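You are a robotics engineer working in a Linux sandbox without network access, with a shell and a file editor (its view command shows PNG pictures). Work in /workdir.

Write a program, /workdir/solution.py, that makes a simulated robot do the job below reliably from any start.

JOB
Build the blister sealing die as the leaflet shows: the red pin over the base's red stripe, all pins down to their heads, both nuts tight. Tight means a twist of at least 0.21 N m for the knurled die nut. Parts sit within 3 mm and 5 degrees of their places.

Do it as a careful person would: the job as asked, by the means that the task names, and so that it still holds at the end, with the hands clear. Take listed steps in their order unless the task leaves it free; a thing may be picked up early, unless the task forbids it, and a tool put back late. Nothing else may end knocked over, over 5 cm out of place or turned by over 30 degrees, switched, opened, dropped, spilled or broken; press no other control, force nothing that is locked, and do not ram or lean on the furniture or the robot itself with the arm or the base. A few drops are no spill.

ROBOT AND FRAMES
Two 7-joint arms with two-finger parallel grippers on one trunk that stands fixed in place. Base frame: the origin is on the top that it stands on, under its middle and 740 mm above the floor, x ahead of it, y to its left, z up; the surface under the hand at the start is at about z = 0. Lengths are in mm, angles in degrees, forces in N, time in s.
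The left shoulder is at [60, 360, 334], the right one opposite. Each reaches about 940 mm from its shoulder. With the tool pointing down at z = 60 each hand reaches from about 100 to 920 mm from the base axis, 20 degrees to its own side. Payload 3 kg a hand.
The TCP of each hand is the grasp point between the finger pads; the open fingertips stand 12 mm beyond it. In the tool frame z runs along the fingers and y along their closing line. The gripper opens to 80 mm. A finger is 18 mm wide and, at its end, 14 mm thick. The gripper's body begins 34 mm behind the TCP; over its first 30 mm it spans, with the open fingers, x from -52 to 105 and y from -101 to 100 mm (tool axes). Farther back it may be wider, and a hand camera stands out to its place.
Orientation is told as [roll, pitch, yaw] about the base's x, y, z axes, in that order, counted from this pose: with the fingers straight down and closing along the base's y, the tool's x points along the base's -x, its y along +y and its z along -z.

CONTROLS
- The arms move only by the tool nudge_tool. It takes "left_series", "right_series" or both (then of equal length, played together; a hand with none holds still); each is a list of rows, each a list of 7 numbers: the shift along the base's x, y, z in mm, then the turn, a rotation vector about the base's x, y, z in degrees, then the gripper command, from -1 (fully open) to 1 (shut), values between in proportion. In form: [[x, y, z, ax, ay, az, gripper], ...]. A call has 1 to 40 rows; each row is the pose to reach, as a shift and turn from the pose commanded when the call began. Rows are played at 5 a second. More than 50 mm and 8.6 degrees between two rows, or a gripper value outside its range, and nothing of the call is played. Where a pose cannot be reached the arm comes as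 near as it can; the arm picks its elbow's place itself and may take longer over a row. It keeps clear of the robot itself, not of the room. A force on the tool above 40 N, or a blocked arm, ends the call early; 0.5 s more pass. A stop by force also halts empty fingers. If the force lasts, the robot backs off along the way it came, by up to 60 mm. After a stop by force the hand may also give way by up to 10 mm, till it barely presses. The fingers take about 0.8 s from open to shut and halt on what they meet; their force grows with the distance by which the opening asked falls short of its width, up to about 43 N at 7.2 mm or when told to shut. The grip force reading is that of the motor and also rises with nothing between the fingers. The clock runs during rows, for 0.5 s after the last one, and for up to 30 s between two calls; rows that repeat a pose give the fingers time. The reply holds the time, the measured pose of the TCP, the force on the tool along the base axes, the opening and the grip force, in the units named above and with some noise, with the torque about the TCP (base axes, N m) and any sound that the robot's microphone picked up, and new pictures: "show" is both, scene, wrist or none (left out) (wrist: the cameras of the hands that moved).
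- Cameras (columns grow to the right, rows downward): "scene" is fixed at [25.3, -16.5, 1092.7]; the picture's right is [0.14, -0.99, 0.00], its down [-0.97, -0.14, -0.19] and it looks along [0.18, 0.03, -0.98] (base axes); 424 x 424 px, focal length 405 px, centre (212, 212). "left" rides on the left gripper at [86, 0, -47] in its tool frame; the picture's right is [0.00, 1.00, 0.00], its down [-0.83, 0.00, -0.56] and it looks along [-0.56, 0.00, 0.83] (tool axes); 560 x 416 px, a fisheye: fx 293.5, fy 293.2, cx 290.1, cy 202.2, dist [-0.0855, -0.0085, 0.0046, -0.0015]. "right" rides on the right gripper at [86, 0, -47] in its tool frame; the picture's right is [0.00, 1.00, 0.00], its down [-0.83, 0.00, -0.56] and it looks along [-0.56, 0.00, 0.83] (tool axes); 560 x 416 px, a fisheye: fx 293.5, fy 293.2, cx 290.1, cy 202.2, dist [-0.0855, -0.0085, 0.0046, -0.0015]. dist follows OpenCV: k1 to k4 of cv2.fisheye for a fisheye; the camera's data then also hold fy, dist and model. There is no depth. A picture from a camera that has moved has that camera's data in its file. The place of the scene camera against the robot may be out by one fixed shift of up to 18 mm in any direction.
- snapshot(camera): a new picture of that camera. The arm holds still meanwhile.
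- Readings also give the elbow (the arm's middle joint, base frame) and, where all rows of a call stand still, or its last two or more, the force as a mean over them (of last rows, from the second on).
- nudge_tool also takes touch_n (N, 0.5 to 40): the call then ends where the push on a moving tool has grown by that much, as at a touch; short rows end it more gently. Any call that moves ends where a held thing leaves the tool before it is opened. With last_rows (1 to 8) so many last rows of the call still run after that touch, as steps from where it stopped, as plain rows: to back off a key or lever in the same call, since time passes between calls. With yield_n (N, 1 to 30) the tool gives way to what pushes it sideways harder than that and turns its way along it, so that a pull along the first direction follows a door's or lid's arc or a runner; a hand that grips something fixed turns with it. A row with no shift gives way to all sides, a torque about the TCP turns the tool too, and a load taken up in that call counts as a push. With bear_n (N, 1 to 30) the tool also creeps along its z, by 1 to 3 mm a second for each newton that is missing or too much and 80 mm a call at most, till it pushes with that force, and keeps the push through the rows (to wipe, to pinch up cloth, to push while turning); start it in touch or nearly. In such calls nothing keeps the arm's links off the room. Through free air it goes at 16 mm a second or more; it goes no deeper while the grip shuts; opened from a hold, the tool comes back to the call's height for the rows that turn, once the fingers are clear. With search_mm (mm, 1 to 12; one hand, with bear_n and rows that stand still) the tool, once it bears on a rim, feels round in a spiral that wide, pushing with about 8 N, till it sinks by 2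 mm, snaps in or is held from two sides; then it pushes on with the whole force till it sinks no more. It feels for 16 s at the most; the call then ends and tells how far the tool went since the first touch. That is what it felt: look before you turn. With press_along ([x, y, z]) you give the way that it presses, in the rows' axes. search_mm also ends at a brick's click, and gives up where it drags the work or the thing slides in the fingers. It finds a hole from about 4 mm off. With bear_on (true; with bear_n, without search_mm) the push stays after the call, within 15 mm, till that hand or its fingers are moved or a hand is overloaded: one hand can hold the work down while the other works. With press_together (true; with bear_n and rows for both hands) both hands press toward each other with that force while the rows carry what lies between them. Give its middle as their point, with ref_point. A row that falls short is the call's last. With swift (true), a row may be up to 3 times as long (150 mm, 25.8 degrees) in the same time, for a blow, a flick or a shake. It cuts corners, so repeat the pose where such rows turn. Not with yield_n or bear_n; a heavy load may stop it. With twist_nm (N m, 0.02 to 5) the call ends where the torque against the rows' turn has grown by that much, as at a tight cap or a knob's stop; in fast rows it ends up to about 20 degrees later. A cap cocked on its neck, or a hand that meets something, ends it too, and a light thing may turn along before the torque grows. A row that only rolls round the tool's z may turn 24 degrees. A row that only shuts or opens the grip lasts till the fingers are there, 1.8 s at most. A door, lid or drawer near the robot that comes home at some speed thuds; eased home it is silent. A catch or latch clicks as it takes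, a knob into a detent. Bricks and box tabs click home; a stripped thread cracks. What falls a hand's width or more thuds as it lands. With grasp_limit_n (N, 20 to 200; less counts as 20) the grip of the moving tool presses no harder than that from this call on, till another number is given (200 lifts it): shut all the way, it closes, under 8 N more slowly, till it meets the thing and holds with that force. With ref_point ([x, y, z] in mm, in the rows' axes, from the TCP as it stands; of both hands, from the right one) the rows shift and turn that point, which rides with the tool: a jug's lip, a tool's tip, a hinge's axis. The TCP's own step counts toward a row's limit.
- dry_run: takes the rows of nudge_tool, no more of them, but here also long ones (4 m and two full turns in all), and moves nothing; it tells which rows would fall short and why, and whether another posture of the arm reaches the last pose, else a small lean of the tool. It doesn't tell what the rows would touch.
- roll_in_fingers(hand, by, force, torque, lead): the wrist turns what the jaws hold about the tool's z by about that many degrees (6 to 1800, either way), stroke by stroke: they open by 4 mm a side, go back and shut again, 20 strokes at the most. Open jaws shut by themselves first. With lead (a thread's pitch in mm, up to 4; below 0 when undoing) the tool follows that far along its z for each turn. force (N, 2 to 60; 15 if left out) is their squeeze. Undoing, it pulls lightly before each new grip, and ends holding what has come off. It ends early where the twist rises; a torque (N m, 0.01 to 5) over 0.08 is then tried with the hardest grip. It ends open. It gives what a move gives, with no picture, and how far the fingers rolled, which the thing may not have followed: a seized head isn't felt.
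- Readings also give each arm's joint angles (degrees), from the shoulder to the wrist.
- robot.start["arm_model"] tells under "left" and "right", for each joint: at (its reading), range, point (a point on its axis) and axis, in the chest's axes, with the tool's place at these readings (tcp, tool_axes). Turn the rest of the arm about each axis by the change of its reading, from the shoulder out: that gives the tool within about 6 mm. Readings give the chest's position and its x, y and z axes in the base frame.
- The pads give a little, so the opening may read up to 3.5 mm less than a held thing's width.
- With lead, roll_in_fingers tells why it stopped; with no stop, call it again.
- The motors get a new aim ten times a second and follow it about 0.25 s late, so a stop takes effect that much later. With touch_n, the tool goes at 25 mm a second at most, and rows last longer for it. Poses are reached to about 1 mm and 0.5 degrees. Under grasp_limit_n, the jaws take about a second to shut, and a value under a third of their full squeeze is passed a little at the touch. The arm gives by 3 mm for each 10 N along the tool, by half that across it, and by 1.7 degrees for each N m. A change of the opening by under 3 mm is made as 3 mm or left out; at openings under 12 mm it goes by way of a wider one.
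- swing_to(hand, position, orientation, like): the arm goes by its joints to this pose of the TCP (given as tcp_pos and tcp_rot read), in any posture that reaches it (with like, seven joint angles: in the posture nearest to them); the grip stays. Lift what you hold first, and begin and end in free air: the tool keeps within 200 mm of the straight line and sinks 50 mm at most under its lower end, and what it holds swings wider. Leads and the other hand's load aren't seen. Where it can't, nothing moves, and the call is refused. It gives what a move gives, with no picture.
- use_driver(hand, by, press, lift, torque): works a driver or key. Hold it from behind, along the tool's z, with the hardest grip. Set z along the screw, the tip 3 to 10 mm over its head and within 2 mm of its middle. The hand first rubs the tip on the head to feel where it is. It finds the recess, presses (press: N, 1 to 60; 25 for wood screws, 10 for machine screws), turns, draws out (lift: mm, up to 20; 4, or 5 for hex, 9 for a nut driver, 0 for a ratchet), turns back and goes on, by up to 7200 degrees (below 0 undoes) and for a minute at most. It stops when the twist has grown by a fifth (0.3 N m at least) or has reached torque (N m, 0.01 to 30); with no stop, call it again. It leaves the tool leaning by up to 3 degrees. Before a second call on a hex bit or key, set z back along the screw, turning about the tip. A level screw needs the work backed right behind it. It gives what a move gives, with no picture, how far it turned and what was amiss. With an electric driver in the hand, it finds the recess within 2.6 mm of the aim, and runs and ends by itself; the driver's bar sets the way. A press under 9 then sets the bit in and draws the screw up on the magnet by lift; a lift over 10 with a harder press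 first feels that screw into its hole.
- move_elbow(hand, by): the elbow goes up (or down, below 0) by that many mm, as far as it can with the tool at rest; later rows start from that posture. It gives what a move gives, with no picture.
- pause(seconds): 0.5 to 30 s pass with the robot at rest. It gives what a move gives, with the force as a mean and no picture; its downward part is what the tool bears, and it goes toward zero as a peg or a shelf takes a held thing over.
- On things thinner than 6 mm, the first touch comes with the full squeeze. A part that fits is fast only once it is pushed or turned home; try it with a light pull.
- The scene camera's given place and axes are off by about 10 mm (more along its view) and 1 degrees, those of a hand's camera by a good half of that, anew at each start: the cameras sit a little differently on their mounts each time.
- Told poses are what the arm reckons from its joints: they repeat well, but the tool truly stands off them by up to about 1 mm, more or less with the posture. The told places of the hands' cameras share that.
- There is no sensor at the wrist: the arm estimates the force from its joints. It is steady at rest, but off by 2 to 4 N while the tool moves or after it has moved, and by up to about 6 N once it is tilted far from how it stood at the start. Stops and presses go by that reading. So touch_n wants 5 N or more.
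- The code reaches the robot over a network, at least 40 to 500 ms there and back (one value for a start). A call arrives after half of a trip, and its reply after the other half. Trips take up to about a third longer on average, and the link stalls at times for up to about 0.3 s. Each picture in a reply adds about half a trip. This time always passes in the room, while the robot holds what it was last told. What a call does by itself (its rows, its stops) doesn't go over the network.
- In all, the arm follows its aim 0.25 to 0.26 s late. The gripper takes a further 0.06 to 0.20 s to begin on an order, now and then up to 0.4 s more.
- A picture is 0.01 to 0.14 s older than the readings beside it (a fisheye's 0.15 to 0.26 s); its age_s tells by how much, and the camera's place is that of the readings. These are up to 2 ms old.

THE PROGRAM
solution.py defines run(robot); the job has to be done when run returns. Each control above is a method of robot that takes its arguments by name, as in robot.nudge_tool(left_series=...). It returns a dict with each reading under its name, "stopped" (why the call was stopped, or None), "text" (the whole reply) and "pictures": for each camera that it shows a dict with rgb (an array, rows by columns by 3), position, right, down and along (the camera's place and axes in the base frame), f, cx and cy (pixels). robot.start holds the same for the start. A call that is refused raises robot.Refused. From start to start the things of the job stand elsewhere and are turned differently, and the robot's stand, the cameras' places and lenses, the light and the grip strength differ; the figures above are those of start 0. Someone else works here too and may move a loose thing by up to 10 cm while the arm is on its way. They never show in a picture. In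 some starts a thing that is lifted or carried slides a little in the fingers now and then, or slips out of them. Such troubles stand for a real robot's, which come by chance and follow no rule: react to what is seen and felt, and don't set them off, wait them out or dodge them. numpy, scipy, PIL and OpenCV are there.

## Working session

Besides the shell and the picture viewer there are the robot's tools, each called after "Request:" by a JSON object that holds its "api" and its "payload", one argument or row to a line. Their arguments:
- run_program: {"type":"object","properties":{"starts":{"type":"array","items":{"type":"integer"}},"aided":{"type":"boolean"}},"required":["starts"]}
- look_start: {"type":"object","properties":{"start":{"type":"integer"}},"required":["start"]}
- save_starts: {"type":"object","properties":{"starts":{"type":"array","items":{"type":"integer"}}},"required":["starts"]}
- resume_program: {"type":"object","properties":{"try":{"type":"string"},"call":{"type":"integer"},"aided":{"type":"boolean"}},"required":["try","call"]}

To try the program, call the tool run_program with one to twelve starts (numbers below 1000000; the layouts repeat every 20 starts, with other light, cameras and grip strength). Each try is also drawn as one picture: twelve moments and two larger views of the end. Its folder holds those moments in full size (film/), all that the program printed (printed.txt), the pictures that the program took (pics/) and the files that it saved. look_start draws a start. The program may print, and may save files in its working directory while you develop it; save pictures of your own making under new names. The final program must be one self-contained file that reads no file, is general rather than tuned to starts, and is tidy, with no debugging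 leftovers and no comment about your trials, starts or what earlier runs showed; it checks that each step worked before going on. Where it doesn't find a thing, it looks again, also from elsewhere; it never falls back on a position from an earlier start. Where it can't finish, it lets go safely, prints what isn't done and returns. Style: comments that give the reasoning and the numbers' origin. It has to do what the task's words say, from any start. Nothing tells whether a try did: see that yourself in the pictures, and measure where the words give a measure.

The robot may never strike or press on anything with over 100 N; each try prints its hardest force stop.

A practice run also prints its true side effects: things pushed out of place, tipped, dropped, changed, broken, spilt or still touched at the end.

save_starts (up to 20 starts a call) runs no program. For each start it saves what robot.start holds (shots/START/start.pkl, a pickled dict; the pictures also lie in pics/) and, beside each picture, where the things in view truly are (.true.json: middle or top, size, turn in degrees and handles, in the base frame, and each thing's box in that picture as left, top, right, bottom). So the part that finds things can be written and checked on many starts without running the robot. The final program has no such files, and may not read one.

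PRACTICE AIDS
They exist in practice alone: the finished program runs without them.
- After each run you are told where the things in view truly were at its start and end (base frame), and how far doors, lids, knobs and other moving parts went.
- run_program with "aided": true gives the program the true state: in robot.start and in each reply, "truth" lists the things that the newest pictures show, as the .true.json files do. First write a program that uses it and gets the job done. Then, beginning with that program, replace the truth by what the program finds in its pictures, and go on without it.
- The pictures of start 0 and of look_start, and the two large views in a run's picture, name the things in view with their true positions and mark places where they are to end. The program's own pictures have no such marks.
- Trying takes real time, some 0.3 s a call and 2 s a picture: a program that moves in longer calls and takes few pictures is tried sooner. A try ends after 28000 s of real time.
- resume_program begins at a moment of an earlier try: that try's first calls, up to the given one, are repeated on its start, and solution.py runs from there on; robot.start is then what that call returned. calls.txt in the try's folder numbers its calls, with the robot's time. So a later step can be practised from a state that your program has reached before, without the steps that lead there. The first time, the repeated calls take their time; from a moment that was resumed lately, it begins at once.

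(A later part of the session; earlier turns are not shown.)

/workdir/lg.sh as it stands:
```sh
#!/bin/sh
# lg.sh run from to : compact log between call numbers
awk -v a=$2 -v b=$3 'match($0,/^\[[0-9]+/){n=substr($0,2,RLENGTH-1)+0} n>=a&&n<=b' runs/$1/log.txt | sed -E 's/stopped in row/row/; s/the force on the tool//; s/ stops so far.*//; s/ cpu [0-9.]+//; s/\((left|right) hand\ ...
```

```bash
cd /workdir && ./lg.sh 026_start10 520 543 230 | cut -c1-230; echo; ./lg.sh 026_start10 598 611 230 | grep -v "^ " | cut -c1-230; echo;  ./lg.sh 026_start16 490 504 230 | grep -v "^\[[0-9]*\] [lr] " | cut -c1-230; echo; ./lg.sh 026_start17 410 425 230 | cut -c1-230
```

```text
[520] r 1 [287. -129.5 97.8] [0.2 0.5 89.4] F [0.4 0.1 -0.5] w 49.0 
[522] fit_seated cavity plate n=1 0.73 off [-0.3 -0. 0.1] tilt 0.2 truth [249. -130. 50.] tilt 0 yaw -90.0 ERR [-0.3 0.1 0.5]
[522] STATE next_action
[523] r 20 [410.7 -381.3 299.1] [0.4 0.2 33.3] F [-1.3 0.8 0.9] w 49.0 
[524] r 12 [370. -560.1 420.5] [0.3 -0.1 0. ] F [-0.1 1.1 2.1] w 49.0 
[525] swing r 0 [370.3 -559.8 420.1] [0.2 -0.1 0.1] F [-0.2 1.4 1. ] w 49.0 
[526] dry left hand would fall short: row 9 (row 9: the arm would meet the other arm; short by 20.0 mm and 1.0 degrees; another posture of the arm reaches the last pose)
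[526] within_reach PLAN gasket at [228.4 -465.4 22.4] tilt 0.6 yaw -90.5 -> left cost 1.6+0.3 grasp [265.9 -465.7 28.8] rpy [0.6 -20. -90.7] place [287.4 -130.5 62.1] rpy [-0. -20.3 -90.2] short 0.0 
[527] l 20 [589.3 193.1 309.2] [0.3 -8.9 -41.2] F [0.7 -0.8 -2. ] w 80.2 
[528] l 20 [381.9 -299.6 174.5] [0.6 -17.2 -80.4] F [-0.5 -1.3 -1.1] w 80.2 
[529] l 5 [247.4 -398.5 143.5] [0.7 -19.7 -90.7] F [-0.1 0.5 -2. ] w 80.2 
[532] l 3 [265.9 -465.4 80.5] [0.4 -19.6 -90.7] F [0.4 -0.3 -0.8] w 80.2 
[533] l 1 [265.5 -465.5 74.2] [0.6 -19.8 -90.8] F [-0.4 -0.6 -0.8] w 80.2 
[535] fit_plate gasket 0.94 [230.1 -466.6 21.9] tilt 0.2 yaw -90.4 truth [230. -466. 21.5] tilt 0 yaw -90.0 ERR [0.1 -0.6 0.4]
[536] within_reach PLAN gasket at [230.1 -466.6 21.9] tilt 0.2 yaw -90.4 -> left cost 0.7+0.2 grasp [267.6 -466.9 28. ] rpy [0.2 -20. -90.4] place [287.4 -130.5 62.1] rpy [-0. -20. -90.2] short 0.0 
[537] l 1 [267.4 -467. 72.7] [0.6 -19.8 -90.7] F [0.2 -0.6 -1. ] w 49.0 
[538] l 1 {'grasp_limit_n': 200} [267.4 -467. 72.7] [0.6 -19.8 -90.7] F [0.1 -0.6 -0.9] w 49.0 
[539] l 1 [267.2 -467.4 60. ] [0.6 -19.8 -90.8] F [-0.1 -1.5 -1.2] w 49.0 
[540] l 8 {'touch_n': 7} [267.5 -466.4 30.3] [0.6 -19.8 -90.7] F [-0.6 -0.7 -1.1] w 49.0 
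[541] l 1 {'grasp_limit_n': 200} [267.7 -466.4 30.5] [0.6 -19.8 -90.7] F [-0.7 -0.7 -1.1] w 49.0 
[542] l 3 [267.7 -466.6 50.3] [0.7 -19.8 -90.7] F [-0.4 -0.2 -2.4] w 49.0 
[543] l 1 [267.4 -466.4 74.6] [0.6 -19.7 -90.7] F [-0.3 -0.8 -2.4] w 49.0 
[543] PRINT the gasket was not gripped
[543] STATE recover

[598] r 20 [465.3 -423.5 386.7] [0.1 9.5 -0.3] F [0.6 -0.2 0.5] w 79.8 
[599] r 10 [369.3 -560.6 419.7] [-0.1 0.2 -0.3] F [0.3 0.4 3. ] w 79.8 
[600] swing r 0 [370.4 -559.2 420.4] [-0.1 0. 0.1] F [-0.3 1.3 2. ] w 79.8 
[601] dry left hand would fall short: row 9, 10, 11, 12 (row 9: the arm would meet the other arm; short by 25.0 mm and 2.0 degrees; another posture of the arm reaches the last pose
[602] dry left hand would fall short: row 13, 14 (row 13: the arm would meet the robot's body; short by 25.0 mm and 0.0 degrees; another posture of the arm reaches the last pose)
[603] dry left hand would fall short: row 11, 12, 13, 14, 15, 16 (row 11: the arm would meet the robot's body; short by 72.0 mm and 0.0 degrees; another posture of the arm reaches 
[604] dry left hand would fall short: row 9, 10, 11, 12, 13, 14, 15, 16 (row 9: the arm would meet the other arm; short by 36.0 mm and 2.0 degrees; another posture of the arm reach
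[605] dry left hand would fall short: row 11 (row 11: the arm would meet the robot's body; short by 63.0 mm and 0.0 degrees; another posture of the arm reaches the last pose)
[605] within_reach PLAN gasket at [229.2 -464.4 23.1] tilt 1.7 yaw -90.3 -> left cost 6.6+0.6 grasp [266.5 -464.6 32.7] rpy [2. -30. -91.3] place [287.4 -130.5 64.5] rpy [-0. -30.2 -90.2] short 0.0 
[606] l 20 [588.9 178.2 310.2] [1. -13.9 -42.3] F [0.3 -1. -1.2] w 80.2 
[607] l 20 [383.7 -296.9 179.3] [1.9 -26.2 -80.4] F [0.4 0. -1.9] w 80.2 
[608] l 5 [247.2 -397.3 147.2] [1.8 -29.7 -91. ] F [-0.7 -0.9 -1. ] w 80.2 
[611] l 3 [252.5 -416.7 127.8] [1.7 -29.8 -91. ] F [0.3 -0.4 -1. ] w 80.2 left hand out of reach, approached as far as the arm can: row 1 (row 1: the arm would meet the robot's body; short by 4.0 mm and 0.0 degrees)
[611] PRINT the left arm was held up: out of reach
[611] STATE recover

[492] find_turned nut 0.86@[404 -359 14]/0 0.65@[372 -241 12]/20
[492] take_stock 
 leaflet [505.7 -30. 0. ] tilt 0.0 yaw -90.1
 tray [416.1 -286.8 12. ] tilt 0.0 yaw -99.9
 rack [408.4 217.9 30. ] tilt 0.0 yaw -90.2
 base [299.5 -29.2 12.8] tilt 0.0 yaw -90.0
 nut [374.1 -241.6 4.9] tilt 19.7 az 166 yaw 4.5
 nut [403.9 -359. 5.8] tilt 0.0 yaw 0.0
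 
[492] STATE next_action
[495] swing r 0 [370.3 -560. 420.4] [0.1 -0.2 0.2] F [1.8 0.8 -3.1] w 79.8 
[496] within_reach PLAN nut at [374.1 -241.6 4.9] tilt 19.7 az 166 yaw 4.5 -> left cost 2.0+0.2 grasp [374.6 -241.8 24.7] rpy [0. 10. 166.1] place [292.7 -143.4 82.9] rpy [0. -9.7 -32.6] short 0.0 
[504] PRINT the nut is not where it was seen
[504] STATE recover

[410] l 1 [336.7 20.4 107.9] [0.2 0.2 -90.2] F [0.5 1.4 -0.5] w 49.3 
[412] fit_seated gasket n=1 0.93 off [-0.1 0.2 0.3] tilt 0.3 truth [300. 21. 55.5] tilt 0 yaw -90.0 ERR [-1.1 -0.3 0.6]
[412] STATE next_action
[413] l 20 [456.9 348.8 291.2] [-0.2 0.2 -37.3] F [0.3 0.6 -0.1] w 49.3 
[414] l 14 [369.2 560.5 420.4] [0. 0. 0.] F [-1. 0.7 -1.8] w 49.3 
[415] swing l 0 [369.5 560.3 420.2] [0.2 0.1 0. ] F [-0.5 0.7 -1.1] w 49.3 
[416] within_reach PLAN brass pin at [222.2 95.5 6.3] tilt 90.0 az 177 yaw 86.8 -> right cost 6.5+1.7 grasp [189.3 99.1 17.3] rpy [0. 40. 161.8] place [347.9 -29.8 70. ] rpy [0. -50. 112.4] short 0.8 
[417] r 20 [440.9 -288.4 302.4] [0. 16.3 66.1] F [-1.2 -0.4 1.4] w 79.9 
[418] r 20 [319.8 -3.3 185.2] [-0.4 32.5 131.8] F [-0.5 -0.6 0.9] w 79.9 
[419] r 9 [189.4 98.9 132.4] [0. 39.7 161.5] F [0.7 -0.9 0.1] w 79.9 
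[422] r 2 [189.9 99.1 80.7] [0. 39.7 161.4] F [-0.5 -1.4 0.3] w 79.9 
[423] r 1 [189.4 99.3 62.4] [0. 39.7 161.5] F [0.1 -0.8 -0.1] w 79.9 
[425] PRINT the brass pin is not where it was seen
[425] STATE recover
```

```bash
cd /workdir && ls && wc -l src/*.py && cat devconf.py && cat mk.sh && df -h . | tail -1
```

```text
camlib.py
dev.py
devconf.py
devtools.py
ed.py
exp.py
exp_probe.py
exp_probe2.py
exp_torque.py
kin0.py
lg.sh
lib0.py
log.txt
mech.py
mk.sh
mont.py
pics
runs
rv.py
shots
solution.py
src
src_015
src_before_tidy
start0
sv.py
t1.py
t10.py
t2.py
t3.py
t4.py
t5.py
t6.py
t7.py
t8.py
t9.py
tcase.py
tfalse.py
th.py
tl.py
tmap.py
tmc.py
tplan.py
ts.py
ts.sh
tse.py
tslab.py
tst.py
tstock.py
tsum.sh
v
views.pkl
   22 src/00_head.py
   90 src/10_geom.py
  172 src/20_view.py
  210 src/30_shapes.py
   20 src/40_calib.py
   60 src/42_room.py
  292 src/44_find.py
  266 src/50_hand.py
  229 src/60_plan.py
  577 src/70_job.py
 1938 total

DROP_P={'all':0.3}; MAX_DROPS=4; TIGHTEN=False; SEED=2; FRUITLESS=0; RESUME=None
#!/bin/sh
cd /workdir; cat src/*.py devconf.py devtools.py > solution.py; python -m pyflakes solution.py 2>/dev/null | head; python -c "import ast;ast.parse(open('/workdir/solution.py').read())"; cat devconf.py
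/dev/vda        252G  4.1G   78G   5% /
```

```bash
cd /workdir && cat src/00_head.py src/10_geom.py src/20_view.py src/30_shapes.py
```

```text
"""Builds the blister sealing die in the leaflet's order: two spacers, cavity plate, gasket, three brass pins,
the red pin over the base's red stripe, and two nuts, turned tight.

All places come from the hand cameras: the known outline of each thing is fitted to the edges in the pictures.
One arm works at a time while the other is parked. Each part is looked at closely before it is taken and again in
the fingers, felt down onto its seat, and checked there. After any trouble (a part moved, slipped or not seated)
the program takes stock of the table anew and goes on from what it sees.

Lengths are in mm, angles in degrees and forces in N. Scores of fits run from 0 to 1; costs of grasps are
without unit, about 1 for each thing that makes a grasp less sure.
"""
import contextlib
import itertools
import re
from collections import namedtuple
from functools import cached_property

import cv2
import numpy as np
from scipy import ndimage
from scipy.spatial.transform import Rotation

# ------------------------------------------------------------------ geometry

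UP = np.array([0.0, 0.0, 1.0])
TOOL_DOWN = np.diag([-1.0, 1.0, -1.0])     # the tool's axes at roll = pitch = yaw = 0


def vec(*parts):
    return np.hstack(parts).astype(float)


def unit(v):
    v = np.asarray(v, float)
    return v / np.maximum(np.linalg.norm(v, axis=-1, keepdims=True), 1e-9)


def length(v):
    return float(np.linalg.norm(v))


def turn(axis, degrees):
    return Rotation.from_rotvec(unit(axis) * np.radians(degrees)).as_matrix()


def turn_between(a, b):
    """Rotation vector (degrees, base axes) that takes orientation a to orientation b."""
    return Rotation.from_matrix(b @ a.T).as_rotvec(degrees=True)


def angle(a, b):
    return float(np.degrees(np.arccos(np.clip(unit(a) @ unit(b), -1, 1))))


def shortest_turn(a, b):
    """The smallest rotation that takes direction a to direction b."""
    axis = np.cross(a, b)
    if length(axis) < 1e-6:
        axis = np.cross(a, [0.3, 0.9, 0.1])
    return turn(axis, angle(a, b))


def tool(yaw=0.0, pitch=0.0, roll=0.0):
    return Rotation.from_euler("xyz", [roll, pitch, yaw], degrees=True).as_matrix() @ TOOL_DOWN


def bearing(v):
    return float(np.degrees(np.arctan2(v[1], v[0])))


class Pose:
    """A rigid placement: position p and axes R."""

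    def __init__(self, p, R=None):
        self.p = np.array(p, float)
        self.R = np.eye(3) if R is None else np.array(R, float)

    def __matmul__(self, other):
        return Pose(self.R @ other.p + self.p, self.R @ other.R)

    def inverse(self):
        return Pose(-self.R.T @ self.p, self.R.T)

    def apply(self, points):
        return np.asarray(points, float) @ self.R.T + self.p

    def local(self, points):
        return (np.asarray(points, float) - self.p) @ self.R

    def shifted(self, shift):
        return Pose(self.p + shift, self.R)

    def raised(self, dz):
        return self.shifted(dz * UP)

    def nudged(self, six):
        """Shifted by six[:3] and turned about its own origin by six[3:] (degrees, base axes)."""
        return Pose(self.p + six[:3], Rotation.from_rotvec(six[3:], degrees=True).as_matrix() @ self.R)

    @property
    def axis(self):
        return self.R[:, 2]

    @property
    def tilt(self):
        return angle(self.axis, UP)


def box_corners(low, high):
    return np.array(list(itertools.product(*zip(low, high))), float)


# ------------------------------------------------------------------ pictures

TIP = 12.5          # the fingertips beyond the TCP (12 by the data sheet, plus the pads' rim)
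TABLE_TINT = np.array([-0.27, -0.19, 4.8])      # the green top, before a camera's cast of up to 0.07


class View:
    """A hand camera's picture, with the camera's place corrected by its hand's calibration."""

    def __init__(self, picture, tool_pose, opening, mount_error):
        self.rgb = np.asarray(picture["rgb"])
        self.image = cv2.GaussianBlur(self.rgb.astype(np.float32), (0, 0), 0.6)
        axes = np.column_stack([picture["right"], picture["down"], picture["along"]])
        self.told = Pose(picture["position"], Rotation.from_matrix(axes).as_matrix())
        self.focal = vec(picture["f"], picture.get("fy", picture["f"]))
        self.centre = vec(picture["cx"], picture["cy"])
        self.dist = np.asarray(picture["dist"], float)
        self.tool, self.opening = tool_pose, opening
        self._likeness = None, None
        self.correct(mount_error)

    def correct(self, mount_error):
        self.camera = self.told @ Pose(np.zeros(3)).nudged(mount_error)
        for stale in ("free", "edges", "roundness"):
            self.__dict__.pop(stale, None)

    def _bend(self, theta):
        k, t2 = self.dist, theta * theta
        return 1 + t2 * (k[0] + t2 * (k[1] + t2 * (k[2] + t2 * k[3])))

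    def project(self, points, camera=None):
        d = (camera or self.camera).local(points)
        r = np.hypot(d[..., 0], d[..., 1]) + 1e-9
        theta = np.minimum(np.arctan2(r, d[..., 2]), 1.45)     # past the lens's rim in any case
        return d[..., :2] * (theta * self._bend(theta) / r)[..., None] * self.focal + self.centre

    @cached_property
    def free(self):
        """Mask of the pixels that show the room: not the lens's dark rim, the palm or the fingers."""
        mask = np.zeros(self.rgb.shape[:2], np.uint8)
        cv2.circle(mask, tuple(int(c) for c in self.centre), int(0.94 * self.focal[0]), 1, -1)
        palm = np.array([[24, y, -33] for y in range(-110, 111, 10)], float)
        edge = self.project(self.tool.apply(palm))
        cv2.fillPoly(mask, [np.int32(np.vstack([edge, [[900, 900], [-300, 900]]]))], 0)
        for side in (-1, 1):
            y = self.opening / 2
            for low, high in (((-10, y - 0.5, -9), (10, y + 15.5, TIP + 1)),
                              ((-12, y + 5, -36), (12, y + 29, -7))):
                corners = self.project(self.tool.apply(box_corners(low, high) * [1, side, 1]))
                cv2.fillConvexPoly(mask, cv2.convexHull(np.int32(corners)), 0)
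        return cv2.erode(mask, np.ones((5, 5), np.uint8), borderValue=0)

    def sees(self, pixels):
        return sample(self.free, pixels, cv2.INTER_NEAREST) > 0

    @cached_property
    def tints(self):
        """log R/G, log B/G and log brightness, less the table's: free of colour cast and exposure."""
        logs = np.log(self.image + 6)       # the offset keeps the grain of black things from counting as colour
        tints = np.dstack([logs[..., 0] - logs[..., 1], logs[..., 2] - logs[..., 1], logs.mean(2)])
        some, table = tints[::4, ::4][self.free[::4, ::4] > 0], TABLE_TINT
        for _ in range(3):
            alike = some[np.linalg.norm(some[:, :2] - table[:2], axis=1) < 0.12]
            if len(alike) > 200:
                table = np.median(alike, 0)
        return tints - np.float32(table)

    def likeness(self, kind):
        """How like the kind's colour each pixel is, from 0 to 1."""
        if self._likeness[0] is not kind:
            off = np.square(np.square((self.tints - np.float32(kind.tint)) / np.float32(kind.spread)))
            self._likeness = kind, np.exp(-0.5 * (off @ np.ones(3, np.float32)))
        return self._likeness[1]

    @cached_property
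    def edges(self):
        """Each pixel's edge direction as a doubled-angle vector, of length near 1 on a clear edge."""
        image = 16 * np.sqrt(self.image)       # the root lifts the edges of dark things
        dx, dy = (cv2.Sobel(image, -1, *order) / 8 for order in ((1, 0), (0, 1)))
        xx, yy, xy = ((a * b).sum(2) for a, b in ((dx, dx), (dy, dy), (dx, dy)))
        return np.float32(np.dstack([xx - yy, 2 * xy]) * (self.free / (xx + yy + 36))[..., None])

    @cached_property
    def roundness(self):
        """High where edges of all directions lie close together, as round a small part."""
        amount = cv2.GaussianBlur(np.linalg.norm(self.edges, axis=2), (0, 0), 7)
        return amount - np.linalg.norm(cv2.GaussianBlur(self.edges, (0, 0), 7), axis=2)


def sample(image, pixels, mode=cv2.INTER_LINEAR):
    """The image's values at an array of (column, row) places; zero outside."""
    pixels = np.asarray(pixels, np.float32)
    flat = pixels.reshape(-1, 2)
    padded = np.vstack([flat, np.zeros((1000 - len(flat) % 1000, 2), np.float32)])    # remap limits the sides
    values = cv2.remap(image, padded.reshape(-1, 1000, 2), None, mode)
    return values.reshape(len(padded), -1)[:len(flat)].reshape(pixels.shape[:-1] + image.shape[2:])


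def edge_strength(view, pixels, normals, offsets):
    """Colour change per pixel across each outline point, at even offsets along its normal."""
    step = offsets[1] - offsets[0]
    span = np.r_[offsets[0] - step, offsets, offsets[-1] + step]
    along = normals[:, ::-1] * [1, -1]
    line = pixels[:, None] + normals[:, None] * span[None, :, None]
    colour = sum(sample(view.image, line + s * along[:, None]) for s in (-0.8, 0, 0.8)) / 3
    return np.linalg.norm(colour[:, 2:] - colour[:, :-2], axis=2) / (2 * step)


def outline_in(view, shape, pose):
    """The shape's outline points that are in view: points (shape's frame), pixels, normals."""
    points, tangents = shape.outline(pose.local(view.camera.p))
    pixels = view.project(pose.apply(points))
    along = unit(view.project(pose.apply(points + 0.2 * tangents)) - pixels)
    seen = view.sees(pixels)
    return points[seen], pixels[seen], (along[:, ::-1] * [1, -1])[seen]


def match_edges(view, shape, pose, reach):
    """For each outline point, the best colour edge within reach pixels across it."""
    points, pixels, normals = outline_in(view, shape, pose)
    offsets = np.arange(-reach - 0.5, reach + 0.6, 0.5)
    strength = edge_strength(view, pixels, normals, offsets)
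    inner = strength[:, 1:-1]
    peak = (inner >= strength[:, :-2]) & (inner > strength[:, 2:])
    # The root keeps a glint nearby from outbidding a fainter edge at the expected place.
    merit = peak * np.sqrt(inner) * np.exp(-0.5 * (offsets[1:-1] / (0.8 * reach)) ** 2)
    best = merit.argmax(1) + 1
    rows = np.arange(len(points))
    before, top, after = (strength[rows, best + k] for k in (-1, 0, 1))
    shift = offsets[best] + 0.25 * (before - after) / np.minimum(before - 2 * top + after, -1e-6)
    weight = (merit.max(1, initial=0) > 0) * np.clip((top - 2.0) / 8.0, 0, 1)     # grain gives about 2
    return points, pixels + normals * np.clip(shift, -reach, reach)[:, None], normals, weight


def robust_solve(residuals, start, spread, weight, scale):
    """Gauss-Newton with Cauchy weights; spread is each unknown's prior about zero (0 holds it)."""
    x, free = np.array(start, float), np.flatnonzero(spread)
    for _ in range(3):
        r = residuals(x)
        J = np.column_stack([(residuals(x + 0.01 * np.eye(len(x))[i]) - r) / 0.01 for i in free])
        # Neighbouring outline points err together, so each counts as good to a whole pixel.
        w = weight / (1 + (r / scale) ** 2)
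        prior = 1 / spread[free] ** 2
        x[free] -= np.linalg.solve(J.T @ (J * w[:, None]) + np.diag(prior), J.T @ (w * r) + prior * x[free])
    return x


def refine(views, shape, pose, spread, reaches=(4, 2.5, 1.5, 1.5), axes=np.eye(3)):
    """Fit the shape's outline to the views; gives the pose and the share of it that lies on edges.

    spread tells how far it may shift along, and turn about, these axes through its middle."""
    spread, x = np.array(spread, float), np.zeros(6)
    centred, back = pose @ Pose(shape.middle), Pose(-shape.middle)

    def moved(six):
        return centred.nudged(vec(axes @ six[:3], axes @ six[3:])) @ back

    for reach in reaches:
        matches = [match_edges(v, shape, moved(x), reach) for v in views]
        weight = np.concatenate([m[3] for m in matches])
        if len(weight) < 12:
            return pose, 0.0

        def residuals(six):
            tried = moved(six)
            return np.concatenate([((v.project(tried.apply(points)) - target) * normals).sum(1)
                                   for v, (points, target, normals, _) in zip(views, matches)])

        x = robust_solve(residuals, x, spread, weight, 0.3 * reach)
    return moved(x), float(np.mean(np.sqrt(weight) * (np.abs(residuals(x)) < 0.8)))


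# ------------------------------------------------------------------ the parts' shapes
# Plates and base: x runs along the part toward the red pin's end, y across, z = 0 on the top face.

def rectangle(half_x, half_y, centre=(0, 0), step=4.0):
    """Points round a rectangle, clear of its corners, and their outward normals."""
    points, normals = [], []
    for n in ((1, 0), (-1, 0), (0, 1), (0, -1)):
        out, run = (half_x, half_y) if n[0] else (half_y, half_x)
        for s in np.linspace(2 - run, run - 2, max(2, int(2 * run / step))):
            points.append(vec(centre, 0) + out * vec(n, 0) + s * vec(-n[1], n[0], 0))
            normals.append(vec(n, 0))
    return np.array(points), np.array(normals)


def circle(count):
    a = np.arange(count) * 2 * np.pi / count
    return np.column_stack([np.cos(a), np.sin(a), np.zeros(count)])


def shell(low, high, step):
    """Points on the faces of a box."""
    sides = [np.linspace(a, b, int(np.ceil((b - a) / step)) + 1) for a, b in zip(low, high)]
    points = np.array(list(itertools.product(*sides)))
    return points[((points == low) | (points == high)).any(1)]


class Slab:
    """A flat thing: the edges of its top face, and its bulk as (half length, half width, top) blocks."""

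    middle = np.zeros(3)

    def __init__(self, rims, blocks, prints=()):
        edges = rims + list(prints)
        self.points, self.normals = (np.vstack([edge[k] for edge in edges]) for k in (0, 1))
        self.printed = np.arange(len(self.points)) >= sum(len(p) for p, _ in rims)
        self.blocks, self.half = blocks, np.array(blocks[0][:2])
        self.skin = rectangle(*(self.half - 8), step=20)[0]       # where its colour shows
        self.bulk = shell(vec(-self.half, -10), vec(self.half, 0), 15)

    def outline(self, eye):
        # Where the wall below a rim shows, rim and wall are alike in colour; those rims are left out.
        keep = self.printed | ((unit(eye - self.points) * self.normals).sum(1) < 0.03)
        return self.points[keep], np.cross(UP, self.normals[keep])

    def tops(self, pose, x, y):
        """The height of the thing over these places; later blocks replace earlier ones."""
        plane = pose.p[2] - ((x - pose.p[0]) * pose.axis[0] + (y - pose.p[1]) * pose.axis[1]) / pose.axis[2]
        local = np.abs(pose.local(np.dstack([x, y, plane])))
        tops = np.full(x.shape, -np.inf)
        for half_x, half_y, top in self.blocks:
            tops[(local[..., 0] <= half_x) & (local[..., 1] <= half_y)] = top
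        return plane + tops


class Tent(Slab):
    """The leaflet, from the middle of its foot: x along the foot, y away from the reader."""

    HALF, LEAN, HEIGHT, DEPTH = 210.0, 141.0, 265.0, 200.0

    def __init__(self):
        run, rise = np.arange(-206, 207, 6.0)[:, None], np.arange(0.02, 0.9, 0.02)[:, None]
        slope = vec(0, self.LEAN, self.HEIGHT)
        lines = [(run * [1, 0, 0], vec(1, 0, 0))]
        lines += [(rise * slope + [side * self.HALF, 0, 0], unit(slope)) for side in (-1, 1)]
        self.points = np.vstack([p for p, _ in lines])
        self.tangents = np.vstack([np.tile(t, (len(p), 1)) for p, t in lines])
        self.half = vec(self.HALF, self.DEPTH)

    def outline(self, eye):
        return self.points, self.tangents

    def tops(self, pose, x, y):
        along, back, _ = pose.local(np.dstack([x, y, 0 * x])).transpose(2, 0, 1)
        margin = 5      # paper may bow
        inside = (np.abs(along) < self.HALF + margin) & (back > -margin) & (back < self.DEPTH + margin)
        return np.where(inside, np.minimum((back + margin) / self.LEAN, 1) * (self.HEIGHT + margin), -np.inf)


# The sizes here and below are the things' own, measured in rectified pictures; heights also by touch.
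BASE_TOP, STAND_TOP, TRAY_TOP, RACK_TOP = 12.0, 16.0, 12.0, 30.0
STUD_X, STRIPE_X = 118.0, 70.8
BRASS_HOLES = [(-40.0, 44.0), (40.0, 44.0), (0.0, -44.0)]
RED_HOLE = (72.0, 0.0)
STUD_HOLES = [(-STUD_X, 0.0), (STUD_X, 0.0)]
HOLE_R = 4.5
PLATE_HALF, WINDOW_HALF = (135.0, 56.0), (60.0, 19.0)
WEB_Y = (PLATE_HALF[1] + WINDOW_HALF[1]) / 2


def plate_shape():
    window, inward = rectangle(*WINDOW_HALF, step=3.0)
    ring = circle(24)
    holes = [(vec(c, 0) + HOLE_R * ring, -ring) for c in BRASS_HOLES + STUD_HOLES + [RED_HOLE]]
    return Slab([rectangle(*PLATE_HALF), (window, -inward)] + holes, [(*PLATE_HALF, 0), (*WINDOW_HALF, -np.inf)])


PLATE = plate_shape()
BASE = Slab([rectangle(139.3, 59.3)], [(140, 60, 0), (165, 13, 0)], [rectangle(8, 50, (STRIPE_X, 0))])
STAND = Slab([rectangle(99, 51)], [(99, 51, 0), (86, 52, -13)])
TRAY = Slab([rectangle(120, 40)], [(120, 40, 0), (115, 36, -8)])
RACK = Slab([rectangle(88, 16)], [(89, 17, 0)])
LEAFLET = Tent()


class Turned:
    """A part of round section: its profile as (height, radius) from foot to top, and its bore."""

    def __init__(self, profile, bore=0.0):
        self.z, self.r = np.array(profile, float).T
        self.bore = bore
        self.height, self.radius = self.z[-1], self.r.max()
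        self.half, self.middle = vec(self.height, self.radius), self.height / 2 * UP
        self.skin = np.vstack([circle(6) * 0.65 * self.radius + share * self.height * UP for share in (0.65, 0.9)])
        self.bulk = np.vstack([circle(8) * r + z * UP for z, r in profile])
        slope = unit(np.column_stack([np.diff(self.z), -np.diff(self.r)]))
        self.faces = np.vstack([[0, -1], slope, [0, 1]])      # outward (radial, axial) normals

    def outline(self, eye):
        ring = circle(int(16 + 3 * self.radius))
        around = np.cross(UP, ring)
        points, tangents = [], []
        for k, (z, r) in enumerate(zip(self.z, self.r)):
            rim = ring * r + z * UP
            facing = [((ring * nr + nz * UP) * (eye - rim)).sum(1) > 0 for nr, nz in self.faces[k:k + 2]]
            keep = facing[0] != facing[1]
            if k in (0, len(self.z) - 1) and facing[k > 0][0] and self.bore:      # an end face shows
                keep[:] = True
                points.append(ring[::2] * self.bore + z * UP)
                tangents.append(around[::2])
            points.append(rim[keep])
            tangents.append(around[keep])
        for k, (nr, nz) in enumerate(self.faces[1:-1]):
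            cosine = (self.r[k] * nr - nz * (eye[2] - self.z[k])) / max(nr * np.hypot(*eye[:2]), 1e-6)
            if abs(cosine) < 1:
                share = np.arange(0.5, self.z[k + 1] - self.z[k], 1.0)[:, None] / (self.z[k + 1] - self.z[k])
                for side in (-1, 1):
                    a = np.arctan2(eye[1], eye[0]) + side * np.arccos(cosine)
                    out = np.array([np.cos(a), np.sin(a), 0])
                    low, high = (out * self.r[i] + self.z[i] * UP for i in (k, k + 1))
                    points.append(low + share * (high - low))
                    tangents.append(unit(high - low) + 0 * share)
        points, tangents = np.vstack(points), np.vstack(tangents)
        # Leave out what the part itself hides.
        way = points[:, None] + unit(eye - points)[:, None] * np.arange(1.0, 28, 2.0)[:, None]
        inside = np.hypot(way[..., 0], way[..., 1]) < np.interp(way[..., 2], self.z, self.r, 0, 0) - 0.15
        keep = ~inside.any(1)
        return points[keep], tangents[keep]

    def resting(self, axis):
        """Its pose with the axis so, its middle over the origin and its lowest point at z = 0."""
        axis = unit(axis)
        lowest = (self.z * axis[2] - self.r * np.hypot(*axis[:2])).min()
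        return Pose(vec(-axis[:2] * self.height / 2, -lowest), shortest_turn(UP, axis))

    def tops(self, pose, x, y):
        tops = np.full(x.shape, -np.inf)
        for z in np.linspace(self.z[0], self.height, 9):
            centre, r = pose.apply(z * UP), np.interp(z, self.z, self.r)
            near = np.hypot(x - centre[0], y - centre[1]) <= r + 0.5
            tops[near] = np.maximum(tops[near], centre[2] + r * np.hypot(*pose.axis[:2]))
        return tops


PIN = Turned([(0, 2.0), (4.5, 3.8), (18, 3.8), (18.01, 6.0), (33.5, 6.0), (36, 4.5)])
SPACER = Turned([(0, 11.0), (28, 11.0)], bore=5.3)
NUT = Turned([(0, 9.0), (4.5, 9.0), (4.51, 15.0), (16, 15.0)], bore=4.05)
STUD = Turned([(0, 4.0), (53, 4.0), (54, 3.0)])


class Kind:
    """A sort of thing: its shape, and its tint (see View.tints) with the spread that light gives it."""

    def __init__(self, name, shape, tint=None, spread=(0.1, 0.1, 0.5)):
        self.name, self.shape, self.tint, self.spread = name, shape, tint, np.array(spread)


class Part(Kind):
    """A kind that is handled: the jaws take it across this width, on the band between two heights of its
    axis (of a plate: of the web beside its window), with the TCP at the height hold if there is room."""

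    def __init__(self, name, shape, tint, spread, width, band, hold):
        super().__init__(name, shape, tint, spread)
        self.width, self.band, self.hold = width, band, hold

    def span(self, held):
        """Its size between the jaws when held so; a part that is hemmed in may be taken askew or by its ends."""
        if end_on(held):
            return self.shape.height
        return self.width + round(20 * np.tan(np.arcsin(abs(held.axis[1]))))      # across pads about 20 mm wide


def end_on(held):
    return abs(held.axis[1]) > 0.9


# Each tint is the middle of the thing's colours in light and shade; the spread takes in both.
BLUE_BASE = Kind("base", BASE, (0.0, 0.42, 0.1), (0.16, 0.16, 0.9))
GREY_TRAY = Kind("tray", TRAY, (0.26, 0.19, -0.45), (0.1, 0.1, 0.55))
WHITE_RACK = Kind("rack", RACK, (0.28, 0.15, 0.55), (0.1, 0.1, 0.4))
PAPER = Kind("leaflet", LEAFLET, (0.3, 0.12, 0.4), (0.13, 0.13, 0.45))
WOODEN_STAND, STEEL_STUD = Kind("stand", STAND), Kind("stud", STUD)
# The holds leave the fingertips just above what the seated part rests on.
CAVITY_PLATE = Part("cavity plate", PLATE, (0.56, 0.0, -0.15), (0.2, 0.16, 0.8), 37, (-10, 0), 0.5)
GASKET = Part("gasket", PLATE, (0.75, -0.3, 0.1), (0.17, 0.14, 0.8), 37, (-5, 0), 6)
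DIE_SPACER = Part("spacer", SPACER, (0.26, 0.17, 0.0), (0.14, 0.13, 1.0), 22, (0, 28), 26)
DIE_NUT = Part("nut", NUT, (0.27, 0.21, -1.4), (0.16, 0.16, 0.8), 30, (4.5, 16), 16)
BRASS_PIN = Part("brass pin", PIN, (0.37, -0.43, -0.25), (0.19, 0.19, 1.1), 12, (18.5, 34), 33.5)
RED_PIN = Part("red pin", PIN, (1.25, 0.08, -0.35), (0.45, 0.22, 1.1), 12, (18.5, 34), 33.5)
```

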